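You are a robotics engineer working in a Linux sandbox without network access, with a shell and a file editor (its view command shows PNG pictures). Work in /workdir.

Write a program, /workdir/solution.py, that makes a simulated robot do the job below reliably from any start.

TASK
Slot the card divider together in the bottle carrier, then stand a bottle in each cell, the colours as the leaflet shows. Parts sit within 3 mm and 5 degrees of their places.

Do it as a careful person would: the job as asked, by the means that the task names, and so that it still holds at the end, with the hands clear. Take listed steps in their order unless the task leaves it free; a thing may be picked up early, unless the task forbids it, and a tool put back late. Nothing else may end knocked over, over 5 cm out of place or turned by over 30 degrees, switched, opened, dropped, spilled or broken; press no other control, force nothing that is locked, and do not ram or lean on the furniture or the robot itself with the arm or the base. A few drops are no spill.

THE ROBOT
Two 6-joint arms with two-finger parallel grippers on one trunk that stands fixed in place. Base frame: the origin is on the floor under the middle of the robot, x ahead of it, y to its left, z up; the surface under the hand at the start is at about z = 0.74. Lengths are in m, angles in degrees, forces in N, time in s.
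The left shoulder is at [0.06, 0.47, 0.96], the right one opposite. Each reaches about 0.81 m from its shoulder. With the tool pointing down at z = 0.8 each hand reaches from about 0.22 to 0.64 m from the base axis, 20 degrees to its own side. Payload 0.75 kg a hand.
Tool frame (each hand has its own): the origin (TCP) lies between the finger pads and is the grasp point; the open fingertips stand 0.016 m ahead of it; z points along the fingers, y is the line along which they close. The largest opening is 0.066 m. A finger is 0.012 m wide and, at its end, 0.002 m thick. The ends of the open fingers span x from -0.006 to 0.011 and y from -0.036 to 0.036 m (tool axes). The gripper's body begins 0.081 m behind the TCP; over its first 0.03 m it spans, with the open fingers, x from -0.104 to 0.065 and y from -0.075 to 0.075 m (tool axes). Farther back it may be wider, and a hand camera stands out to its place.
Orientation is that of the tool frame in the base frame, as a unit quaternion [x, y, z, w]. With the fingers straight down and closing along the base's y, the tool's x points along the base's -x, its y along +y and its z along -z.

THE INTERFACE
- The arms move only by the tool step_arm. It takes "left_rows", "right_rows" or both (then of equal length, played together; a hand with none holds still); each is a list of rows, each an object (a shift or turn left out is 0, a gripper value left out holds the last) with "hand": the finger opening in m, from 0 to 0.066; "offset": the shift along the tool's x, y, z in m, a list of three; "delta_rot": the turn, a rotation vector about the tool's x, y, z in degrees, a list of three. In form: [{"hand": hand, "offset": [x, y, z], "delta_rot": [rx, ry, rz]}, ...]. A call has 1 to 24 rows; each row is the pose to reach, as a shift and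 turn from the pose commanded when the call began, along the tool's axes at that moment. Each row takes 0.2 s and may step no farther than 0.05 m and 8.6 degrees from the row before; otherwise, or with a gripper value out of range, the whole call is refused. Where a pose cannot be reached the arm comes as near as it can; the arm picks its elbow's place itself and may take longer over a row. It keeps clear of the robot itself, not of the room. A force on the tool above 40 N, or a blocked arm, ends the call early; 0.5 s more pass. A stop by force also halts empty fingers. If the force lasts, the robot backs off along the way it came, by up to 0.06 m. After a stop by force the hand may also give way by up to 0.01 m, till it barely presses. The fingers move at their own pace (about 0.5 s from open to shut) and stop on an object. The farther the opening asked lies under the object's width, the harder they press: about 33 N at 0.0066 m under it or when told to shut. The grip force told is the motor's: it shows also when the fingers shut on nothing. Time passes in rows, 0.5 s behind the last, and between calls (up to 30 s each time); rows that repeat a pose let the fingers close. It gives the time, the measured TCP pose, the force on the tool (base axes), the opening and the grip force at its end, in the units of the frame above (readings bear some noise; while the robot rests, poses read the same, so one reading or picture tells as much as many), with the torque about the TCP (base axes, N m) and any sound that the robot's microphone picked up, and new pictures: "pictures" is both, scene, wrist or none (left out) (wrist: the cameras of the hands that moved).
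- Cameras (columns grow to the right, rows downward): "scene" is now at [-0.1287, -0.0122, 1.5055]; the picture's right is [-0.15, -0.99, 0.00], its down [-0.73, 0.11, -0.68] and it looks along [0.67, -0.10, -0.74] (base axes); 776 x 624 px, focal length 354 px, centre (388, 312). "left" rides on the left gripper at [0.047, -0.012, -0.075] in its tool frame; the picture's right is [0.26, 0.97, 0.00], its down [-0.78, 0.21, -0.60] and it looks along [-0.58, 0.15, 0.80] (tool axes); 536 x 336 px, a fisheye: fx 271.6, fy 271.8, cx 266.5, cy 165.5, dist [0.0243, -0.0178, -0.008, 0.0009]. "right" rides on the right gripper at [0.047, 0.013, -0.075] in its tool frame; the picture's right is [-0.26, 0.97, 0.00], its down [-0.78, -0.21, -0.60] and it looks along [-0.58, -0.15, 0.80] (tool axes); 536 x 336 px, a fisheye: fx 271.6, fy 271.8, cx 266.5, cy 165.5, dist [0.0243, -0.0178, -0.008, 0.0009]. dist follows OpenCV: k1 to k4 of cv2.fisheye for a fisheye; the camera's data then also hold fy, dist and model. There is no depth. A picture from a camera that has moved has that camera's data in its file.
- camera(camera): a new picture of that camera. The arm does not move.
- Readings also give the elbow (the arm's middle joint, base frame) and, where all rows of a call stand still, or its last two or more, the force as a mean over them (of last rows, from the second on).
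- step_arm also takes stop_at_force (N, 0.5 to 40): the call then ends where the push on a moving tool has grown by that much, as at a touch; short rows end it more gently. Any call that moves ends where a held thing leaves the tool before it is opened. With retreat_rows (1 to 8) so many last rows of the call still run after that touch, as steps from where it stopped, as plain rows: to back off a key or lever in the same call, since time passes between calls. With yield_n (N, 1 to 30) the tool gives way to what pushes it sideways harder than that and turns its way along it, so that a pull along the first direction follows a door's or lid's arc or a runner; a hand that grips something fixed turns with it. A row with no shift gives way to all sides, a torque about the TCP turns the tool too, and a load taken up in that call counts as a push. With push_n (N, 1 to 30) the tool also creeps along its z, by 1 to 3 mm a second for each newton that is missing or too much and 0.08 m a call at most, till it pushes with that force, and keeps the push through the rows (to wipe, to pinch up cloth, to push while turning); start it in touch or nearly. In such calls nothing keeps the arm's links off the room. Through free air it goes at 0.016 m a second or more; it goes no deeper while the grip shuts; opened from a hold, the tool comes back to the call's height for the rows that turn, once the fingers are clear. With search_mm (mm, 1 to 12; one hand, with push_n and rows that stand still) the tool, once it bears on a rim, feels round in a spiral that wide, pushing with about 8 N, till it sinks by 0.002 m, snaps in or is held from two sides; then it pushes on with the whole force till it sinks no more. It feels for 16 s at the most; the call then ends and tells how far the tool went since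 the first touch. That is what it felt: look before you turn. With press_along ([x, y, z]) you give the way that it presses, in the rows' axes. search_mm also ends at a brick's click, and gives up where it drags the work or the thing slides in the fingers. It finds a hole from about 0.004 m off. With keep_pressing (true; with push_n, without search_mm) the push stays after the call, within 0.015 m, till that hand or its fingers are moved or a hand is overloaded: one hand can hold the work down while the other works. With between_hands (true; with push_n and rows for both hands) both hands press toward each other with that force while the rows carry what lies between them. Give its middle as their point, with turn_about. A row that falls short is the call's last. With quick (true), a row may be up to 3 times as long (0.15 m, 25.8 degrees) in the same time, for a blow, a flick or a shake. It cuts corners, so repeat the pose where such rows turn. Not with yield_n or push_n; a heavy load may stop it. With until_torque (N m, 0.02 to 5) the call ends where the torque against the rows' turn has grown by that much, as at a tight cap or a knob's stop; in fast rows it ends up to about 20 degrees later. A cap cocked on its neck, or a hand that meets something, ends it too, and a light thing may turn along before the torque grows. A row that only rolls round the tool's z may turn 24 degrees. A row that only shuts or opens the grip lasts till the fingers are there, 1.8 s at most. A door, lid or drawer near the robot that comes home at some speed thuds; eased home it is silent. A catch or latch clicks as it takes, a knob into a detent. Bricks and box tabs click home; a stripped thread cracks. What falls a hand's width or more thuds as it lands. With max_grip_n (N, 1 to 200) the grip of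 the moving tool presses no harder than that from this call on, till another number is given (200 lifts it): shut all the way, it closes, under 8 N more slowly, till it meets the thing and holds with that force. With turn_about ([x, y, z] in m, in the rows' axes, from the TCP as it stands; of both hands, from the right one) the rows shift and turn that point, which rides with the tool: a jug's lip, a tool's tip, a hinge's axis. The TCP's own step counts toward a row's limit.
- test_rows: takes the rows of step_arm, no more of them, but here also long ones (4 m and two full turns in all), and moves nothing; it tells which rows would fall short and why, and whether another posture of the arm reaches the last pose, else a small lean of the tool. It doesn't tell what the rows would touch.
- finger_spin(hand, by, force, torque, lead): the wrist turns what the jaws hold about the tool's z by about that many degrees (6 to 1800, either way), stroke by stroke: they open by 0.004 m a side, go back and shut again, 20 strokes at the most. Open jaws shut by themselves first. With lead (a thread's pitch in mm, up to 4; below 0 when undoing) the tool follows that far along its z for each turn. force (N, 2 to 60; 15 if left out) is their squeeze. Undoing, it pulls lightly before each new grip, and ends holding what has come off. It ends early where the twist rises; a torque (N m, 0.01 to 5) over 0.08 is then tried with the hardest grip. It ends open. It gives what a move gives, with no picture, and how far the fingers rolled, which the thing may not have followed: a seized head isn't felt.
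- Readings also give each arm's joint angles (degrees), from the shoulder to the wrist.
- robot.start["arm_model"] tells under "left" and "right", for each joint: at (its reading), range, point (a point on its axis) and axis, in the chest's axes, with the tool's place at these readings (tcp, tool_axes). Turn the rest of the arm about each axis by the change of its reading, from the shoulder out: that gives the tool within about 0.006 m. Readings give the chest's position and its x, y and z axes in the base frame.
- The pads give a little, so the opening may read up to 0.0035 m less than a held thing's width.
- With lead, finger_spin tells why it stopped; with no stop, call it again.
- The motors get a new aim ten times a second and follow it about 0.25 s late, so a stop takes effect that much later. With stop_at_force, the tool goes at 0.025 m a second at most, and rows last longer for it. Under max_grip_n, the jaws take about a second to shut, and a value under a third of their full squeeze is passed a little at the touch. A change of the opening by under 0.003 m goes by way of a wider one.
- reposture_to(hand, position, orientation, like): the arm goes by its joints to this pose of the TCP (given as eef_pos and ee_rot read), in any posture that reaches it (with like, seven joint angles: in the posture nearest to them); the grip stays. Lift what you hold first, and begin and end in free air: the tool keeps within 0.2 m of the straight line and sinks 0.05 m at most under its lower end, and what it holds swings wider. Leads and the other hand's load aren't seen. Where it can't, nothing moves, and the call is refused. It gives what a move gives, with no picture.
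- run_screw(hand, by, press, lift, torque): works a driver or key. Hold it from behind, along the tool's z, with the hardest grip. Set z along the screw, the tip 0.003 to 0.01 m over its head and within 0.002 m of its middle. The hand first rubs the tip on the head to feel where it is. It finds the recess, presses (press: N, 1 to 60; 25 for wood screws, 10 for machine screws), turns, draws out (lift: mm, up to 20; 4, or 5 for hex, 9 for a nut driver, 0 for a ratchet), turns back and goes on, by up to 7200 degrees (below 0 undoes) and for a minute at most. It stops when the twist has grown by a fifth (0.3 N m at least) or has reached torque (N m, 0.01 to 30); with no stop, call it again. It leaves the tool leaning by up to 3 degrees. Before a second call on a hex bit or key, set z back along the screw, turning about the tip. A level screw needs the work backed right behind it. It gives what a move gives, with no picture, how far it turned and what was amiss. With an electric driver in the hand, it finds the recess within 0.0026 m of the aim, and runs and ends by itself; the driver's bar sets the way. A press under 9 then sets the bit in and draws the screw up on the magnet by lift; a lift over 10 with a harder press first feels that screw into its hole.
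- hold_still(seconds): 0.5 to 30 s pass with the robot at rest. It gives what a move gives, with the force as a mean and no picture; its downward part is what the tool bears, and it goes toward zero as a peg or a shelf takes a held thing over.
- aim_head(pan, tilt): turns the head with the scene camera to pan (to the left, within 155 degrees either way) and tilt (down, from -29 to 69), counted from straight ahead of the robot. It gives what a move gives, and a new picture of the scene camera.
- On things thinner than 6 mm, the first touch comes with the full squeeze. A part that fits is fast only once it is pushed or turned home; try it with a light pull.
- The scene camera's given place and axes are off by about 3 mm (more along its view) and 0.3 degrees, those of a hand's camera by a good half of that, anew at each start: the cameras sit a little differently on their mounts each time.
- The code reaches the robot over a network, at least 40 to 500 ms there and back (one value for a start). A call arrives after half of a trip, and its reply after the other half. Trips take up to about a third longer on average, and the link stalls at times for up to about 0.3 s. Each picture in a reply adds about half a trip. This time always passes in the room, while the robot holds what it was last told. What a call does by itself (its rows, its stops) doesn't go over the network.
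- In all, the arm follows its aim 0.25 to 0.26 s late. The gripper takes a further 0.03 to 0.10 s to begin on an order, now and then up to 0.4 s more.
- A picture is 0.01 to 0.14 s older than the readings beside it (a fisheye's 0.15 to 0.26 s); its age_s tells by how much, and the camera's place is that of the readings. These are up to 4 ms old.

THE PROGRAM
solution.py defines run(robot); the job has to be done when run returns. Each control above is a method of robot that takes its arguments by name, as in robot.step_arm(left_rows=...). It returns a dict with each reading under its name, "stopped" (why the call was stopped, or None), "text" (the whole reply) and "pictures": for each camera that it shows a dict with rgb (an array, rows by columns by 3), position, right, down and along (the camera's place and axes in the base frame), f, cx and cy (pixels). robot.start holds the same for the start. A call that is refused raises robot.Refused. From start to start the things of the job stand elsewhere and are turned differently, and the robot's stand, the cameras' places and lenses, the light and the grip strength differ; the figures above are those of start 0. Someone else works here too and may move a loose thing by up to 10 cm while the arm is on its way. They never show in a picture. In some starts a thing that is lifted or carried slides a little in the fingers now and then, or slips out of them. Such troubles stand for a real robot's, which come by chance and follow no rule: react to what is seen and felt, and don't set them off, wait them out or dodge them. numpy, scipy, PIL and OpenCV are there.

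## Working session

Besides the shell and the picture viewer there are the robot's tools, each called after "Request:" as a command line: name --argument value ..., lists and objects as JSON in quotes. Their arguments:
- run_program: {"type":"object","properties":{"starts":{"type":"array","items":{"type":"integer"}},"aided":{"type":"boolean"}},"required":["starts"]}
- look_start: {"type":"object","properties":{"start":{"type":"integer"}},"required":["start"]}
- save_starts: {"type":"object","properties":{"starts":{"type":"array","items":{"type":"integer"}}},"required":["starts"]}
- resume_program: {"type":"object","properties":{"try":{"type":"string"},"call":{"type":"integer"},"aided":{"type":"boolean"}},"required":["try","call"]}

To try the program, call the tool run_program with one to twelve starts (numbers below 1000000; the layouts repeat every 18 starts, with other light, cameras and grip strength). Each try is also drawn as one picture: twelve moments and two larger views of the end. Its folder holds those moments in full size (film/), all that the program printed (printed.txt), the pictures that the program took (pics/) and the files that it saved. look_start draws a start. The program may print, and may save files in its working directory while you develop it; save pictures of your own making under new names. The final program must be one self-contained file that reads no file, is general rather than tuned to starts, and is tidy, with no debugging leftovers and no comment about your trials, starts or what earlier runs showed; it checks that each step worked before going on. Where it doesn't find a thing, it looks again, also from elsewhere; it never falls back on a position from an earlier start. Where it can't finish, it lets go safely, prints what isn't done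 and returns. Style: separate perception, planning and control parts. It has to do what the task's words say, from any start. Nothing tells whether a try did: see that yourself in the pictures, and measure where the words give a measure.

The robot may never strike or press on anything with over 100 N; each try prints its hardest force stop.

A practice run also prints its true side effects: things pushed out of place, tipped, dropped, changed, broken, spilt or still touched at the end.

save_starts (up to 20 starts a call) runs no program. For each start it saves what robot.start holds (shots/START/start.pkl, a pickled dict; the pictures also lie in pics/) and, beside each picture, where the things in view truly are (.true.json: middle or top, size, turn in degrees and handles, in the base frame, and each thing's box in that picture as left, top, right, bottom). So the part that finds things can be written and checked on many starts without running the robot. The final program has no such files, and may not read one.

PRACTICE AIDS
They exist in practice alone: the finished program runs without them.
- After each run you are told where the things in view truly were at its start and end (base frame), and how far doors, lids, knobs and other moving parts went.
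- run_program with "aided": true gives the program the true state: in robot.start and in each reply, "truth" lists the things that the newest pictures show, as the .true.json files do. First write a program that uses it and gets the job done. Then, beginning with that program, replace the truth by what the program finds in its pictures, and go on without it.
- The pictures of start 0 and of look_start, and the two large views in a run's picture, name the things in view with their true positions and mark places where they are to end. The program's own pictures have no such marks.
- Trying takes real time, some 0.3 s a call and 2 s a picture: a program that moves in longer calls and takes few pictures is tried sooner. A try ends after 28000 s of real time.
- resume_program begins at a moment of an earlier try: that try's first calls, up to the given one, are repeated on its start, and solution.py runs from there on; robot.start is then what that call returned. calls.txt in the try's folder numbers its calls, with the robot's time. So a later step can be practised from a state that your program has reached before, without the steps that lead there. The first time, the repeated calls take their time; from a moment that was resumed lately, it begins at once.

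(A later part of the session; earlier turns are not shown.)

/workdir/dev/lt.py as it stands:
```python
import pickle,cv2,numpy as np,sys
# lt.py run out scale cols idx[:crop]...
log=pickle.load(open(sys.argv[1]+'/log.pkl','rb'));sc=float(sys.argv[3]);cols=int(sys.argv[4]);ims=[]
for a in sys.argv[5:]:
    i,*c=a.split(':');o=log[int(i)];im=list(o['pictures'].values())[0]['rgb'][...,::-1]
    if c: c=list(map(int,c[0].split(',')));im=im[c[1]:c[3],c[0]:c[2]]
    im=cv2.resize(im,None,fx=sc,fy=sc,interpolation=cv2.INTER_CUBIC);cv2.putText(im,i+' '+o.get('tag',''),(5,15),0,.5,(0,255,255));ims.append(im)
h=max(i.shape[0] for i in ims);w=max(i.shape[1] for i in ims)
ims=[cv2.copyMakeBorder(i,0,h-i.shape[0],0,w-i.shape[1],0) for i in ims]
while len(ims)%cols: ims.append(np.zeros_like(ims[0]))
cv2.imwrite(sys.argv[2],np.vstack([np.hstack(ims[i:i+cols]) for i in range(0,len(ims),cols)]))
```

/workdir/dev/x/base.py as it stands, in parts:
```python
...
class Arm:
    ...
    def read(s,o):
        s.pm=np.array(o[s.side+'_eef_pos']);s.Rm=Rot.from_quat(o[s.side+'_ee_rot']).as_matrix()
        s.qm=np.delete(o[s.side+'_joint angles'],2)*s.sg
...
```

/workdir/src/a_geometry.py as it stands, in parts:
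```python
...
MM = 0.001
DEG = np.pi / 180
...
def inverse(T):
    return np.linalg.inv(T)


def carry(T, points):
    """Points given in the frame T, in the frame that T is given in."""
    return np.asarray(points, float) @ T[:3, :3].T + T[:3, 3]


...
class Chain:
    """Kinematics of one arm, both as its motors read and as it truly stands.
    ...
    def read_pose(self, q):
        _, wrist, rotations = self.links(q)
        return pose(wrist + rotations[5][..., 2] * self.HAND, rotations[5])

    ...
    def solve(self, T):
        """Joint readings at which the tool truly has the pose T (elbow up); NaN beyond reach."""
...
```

View /workdir/dev/a.png

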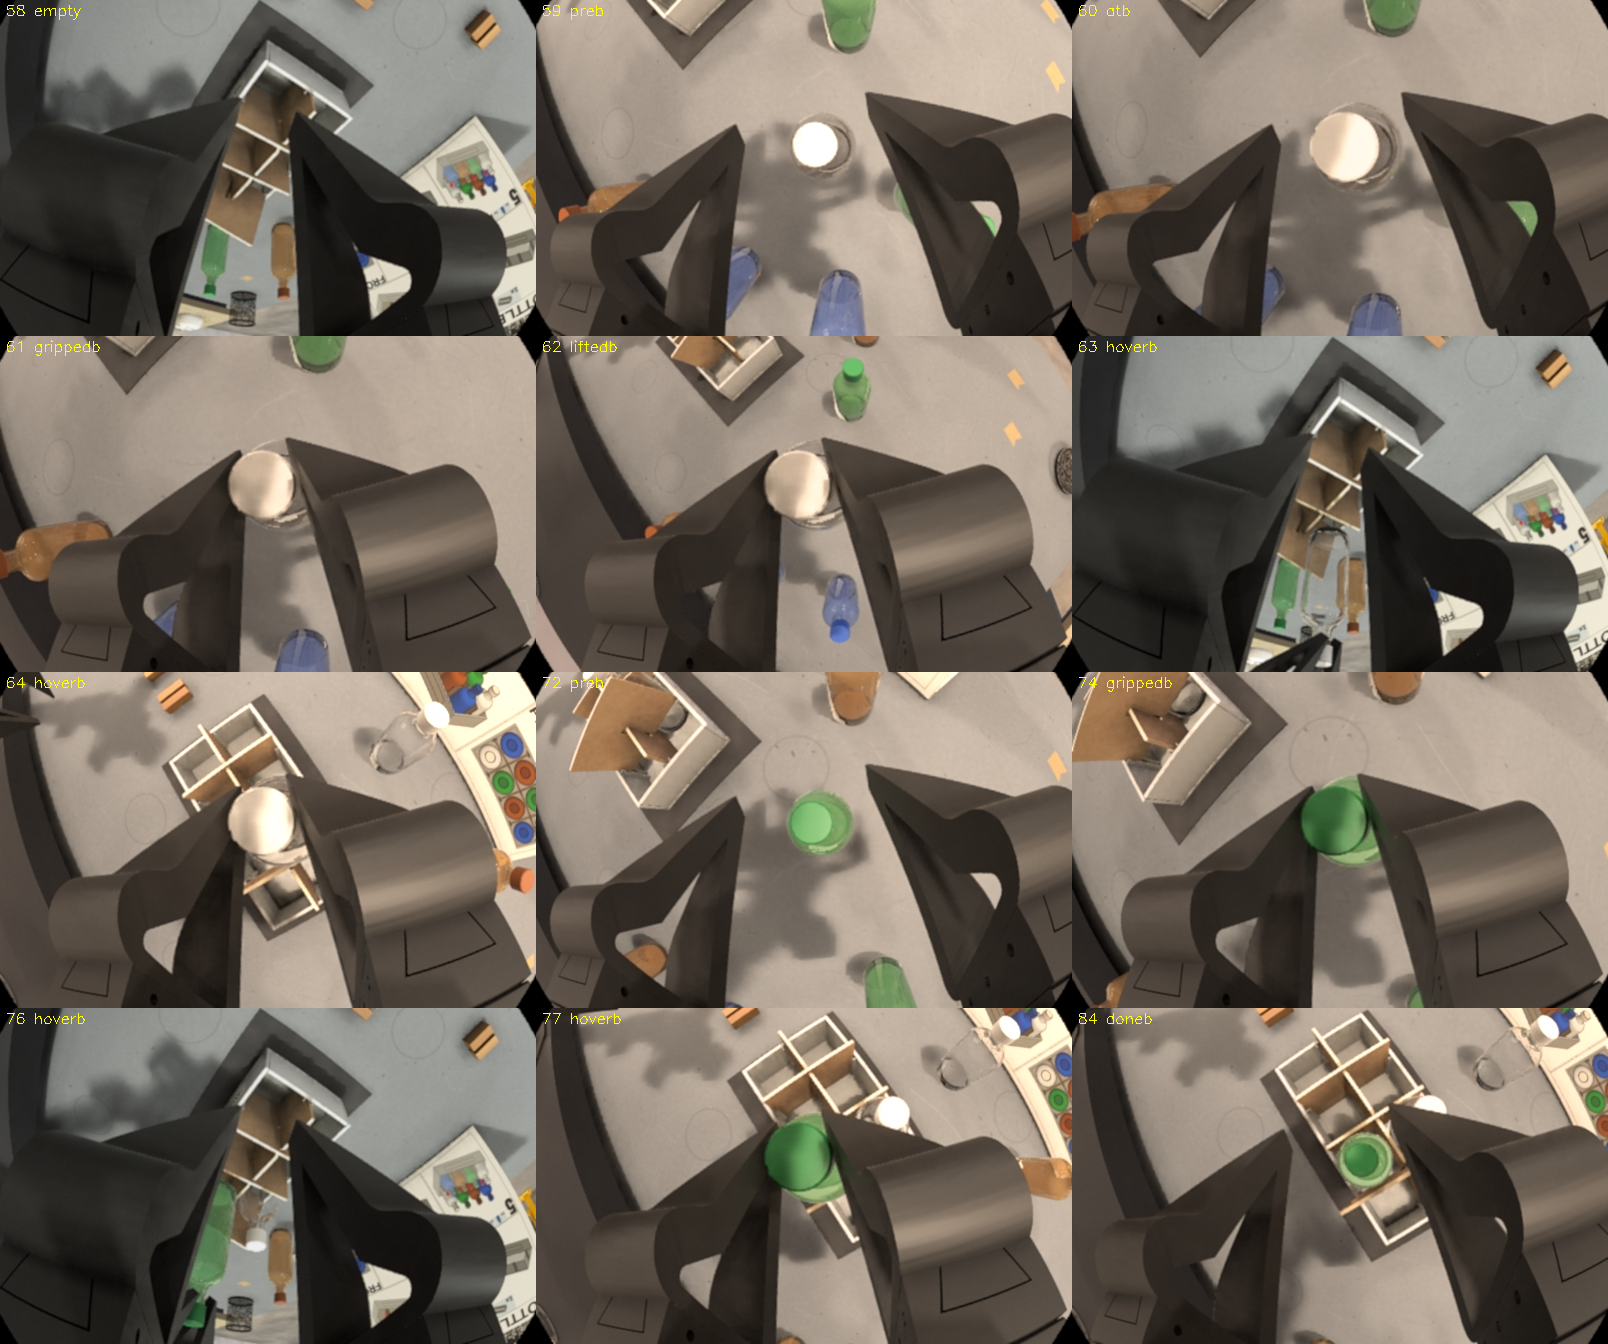

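```bash
cd /workdir
python3 - <<'E'
import cv2,numpy as np
ims=[cv2.resize(cv2.imread(f'shots/{i}/pics/000_scene.png')[120:480,130:690],None,fx=.7,fy=.7,interpolation=cv2.INTER_AREA) for i in (1,2,4,5,6,8,9,11,13,15,16,17)]
cv2.imwrite('dev/a.png',np.vstack([np.hstack(ims[i:i+4]) for i in (0,4,8)]))
E
python3 dev/lt.py runs/008_start0 dev/b.png 4 3 0:0,40,160,200 58:180,200,320,336 62:270,0,400,130; python3 - <<'E'
import pickle,numpy as np
exec(open('src/a_geometry.py').read())
np.set_printoptions(precision=2,suppress=True,linewidth=200)
start=pickle.load(open('shots/0/start.pkl','rb'));print(start['arm_model']['left']['range'],[k for k in start])
log=pickle.load(open('runs/008_start0/log.pkl','rb'))
C=Chain('left',start);C.errors[:15]=np.r_[np.array([-1.25,-.14,-1.39,4,-2.8,-2.52,0,.05,.46,-.5,-.38,0])*DEG,np.array([-7.64,-2.75,-.68])*MM]
for o in log[:40]:
    if 'left' in o['pictures']:
        c=o['pictures']['left'];q=C.solve(o['T']['left']);T=C.read_pose(q)
        print(o['tag'],carry(inverse(T),c['position'])*1000,end=' | ')
E
```

```text
[[-175.0, 175.0], [-104.0, 70.0], [0.0, 0.0], [2.0, 178.0], [-175.0, 175.0], [-105.0, 126.0], [-175.0, 175.0]] ['stopped', 'text', 't', 'left_eef_pos', 'left_ee_rot', 'left_wrist_force', 'left_torque', 'left_gripper_width', 'left_grasp_force', 'left_joint angles', 'left_elbow', 'right_eef_pos', 'right_ee_rot', 'right_wrist_force', 'right_torque', 'right_gripper_width', 'right_grasp_force', 'right_joint angles', 'right_elbow', 'chest position', 'chest axes', 'head pan, tilt', 'pictures', 'arm_model']
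prelong [ 47.12 -12.68 -75.76] | atlong [ 47.37 -12.87 -76.32] | grippedlong [ 47.17 -12.9  -75.92] | liftedlong [ 47.37 -12.7  -76.22] | hoverlong [ 47.23 -12.8  -75.9 ] | inlong [ 47.34 -13.02 -76.13] | donelong [ 47.68 -12.58 -76.56] | preshort [ 47.67 -12.62 -75.78] | atshort [ 47.59 -12.71 -75.93] | grippedshort [ 47.8  -12.37 -75.92] | liftedshort [ 48.02 -13.16 -75.49] | hover0short [ 47.55 -12.67 -75.77] | hovershort [ 47.58 -13.04 -76.05] | inshort [ 47.76 -12.82 -75.89] | doneshort [ 47.73 -12.6  -76.05] | preshort [ 47.83 -12.77 -75.46] | atshort [ 47.83 -12.87 -75.58] | grippedshort [ 48.04 -12.72 -75.74] | liftedshort [ 48.16 -12.78 -75.47] | hover0short [ 46.5  -12.85 -74.51] | hovershort [ 48.11 -12.84 -75.95] | 
```

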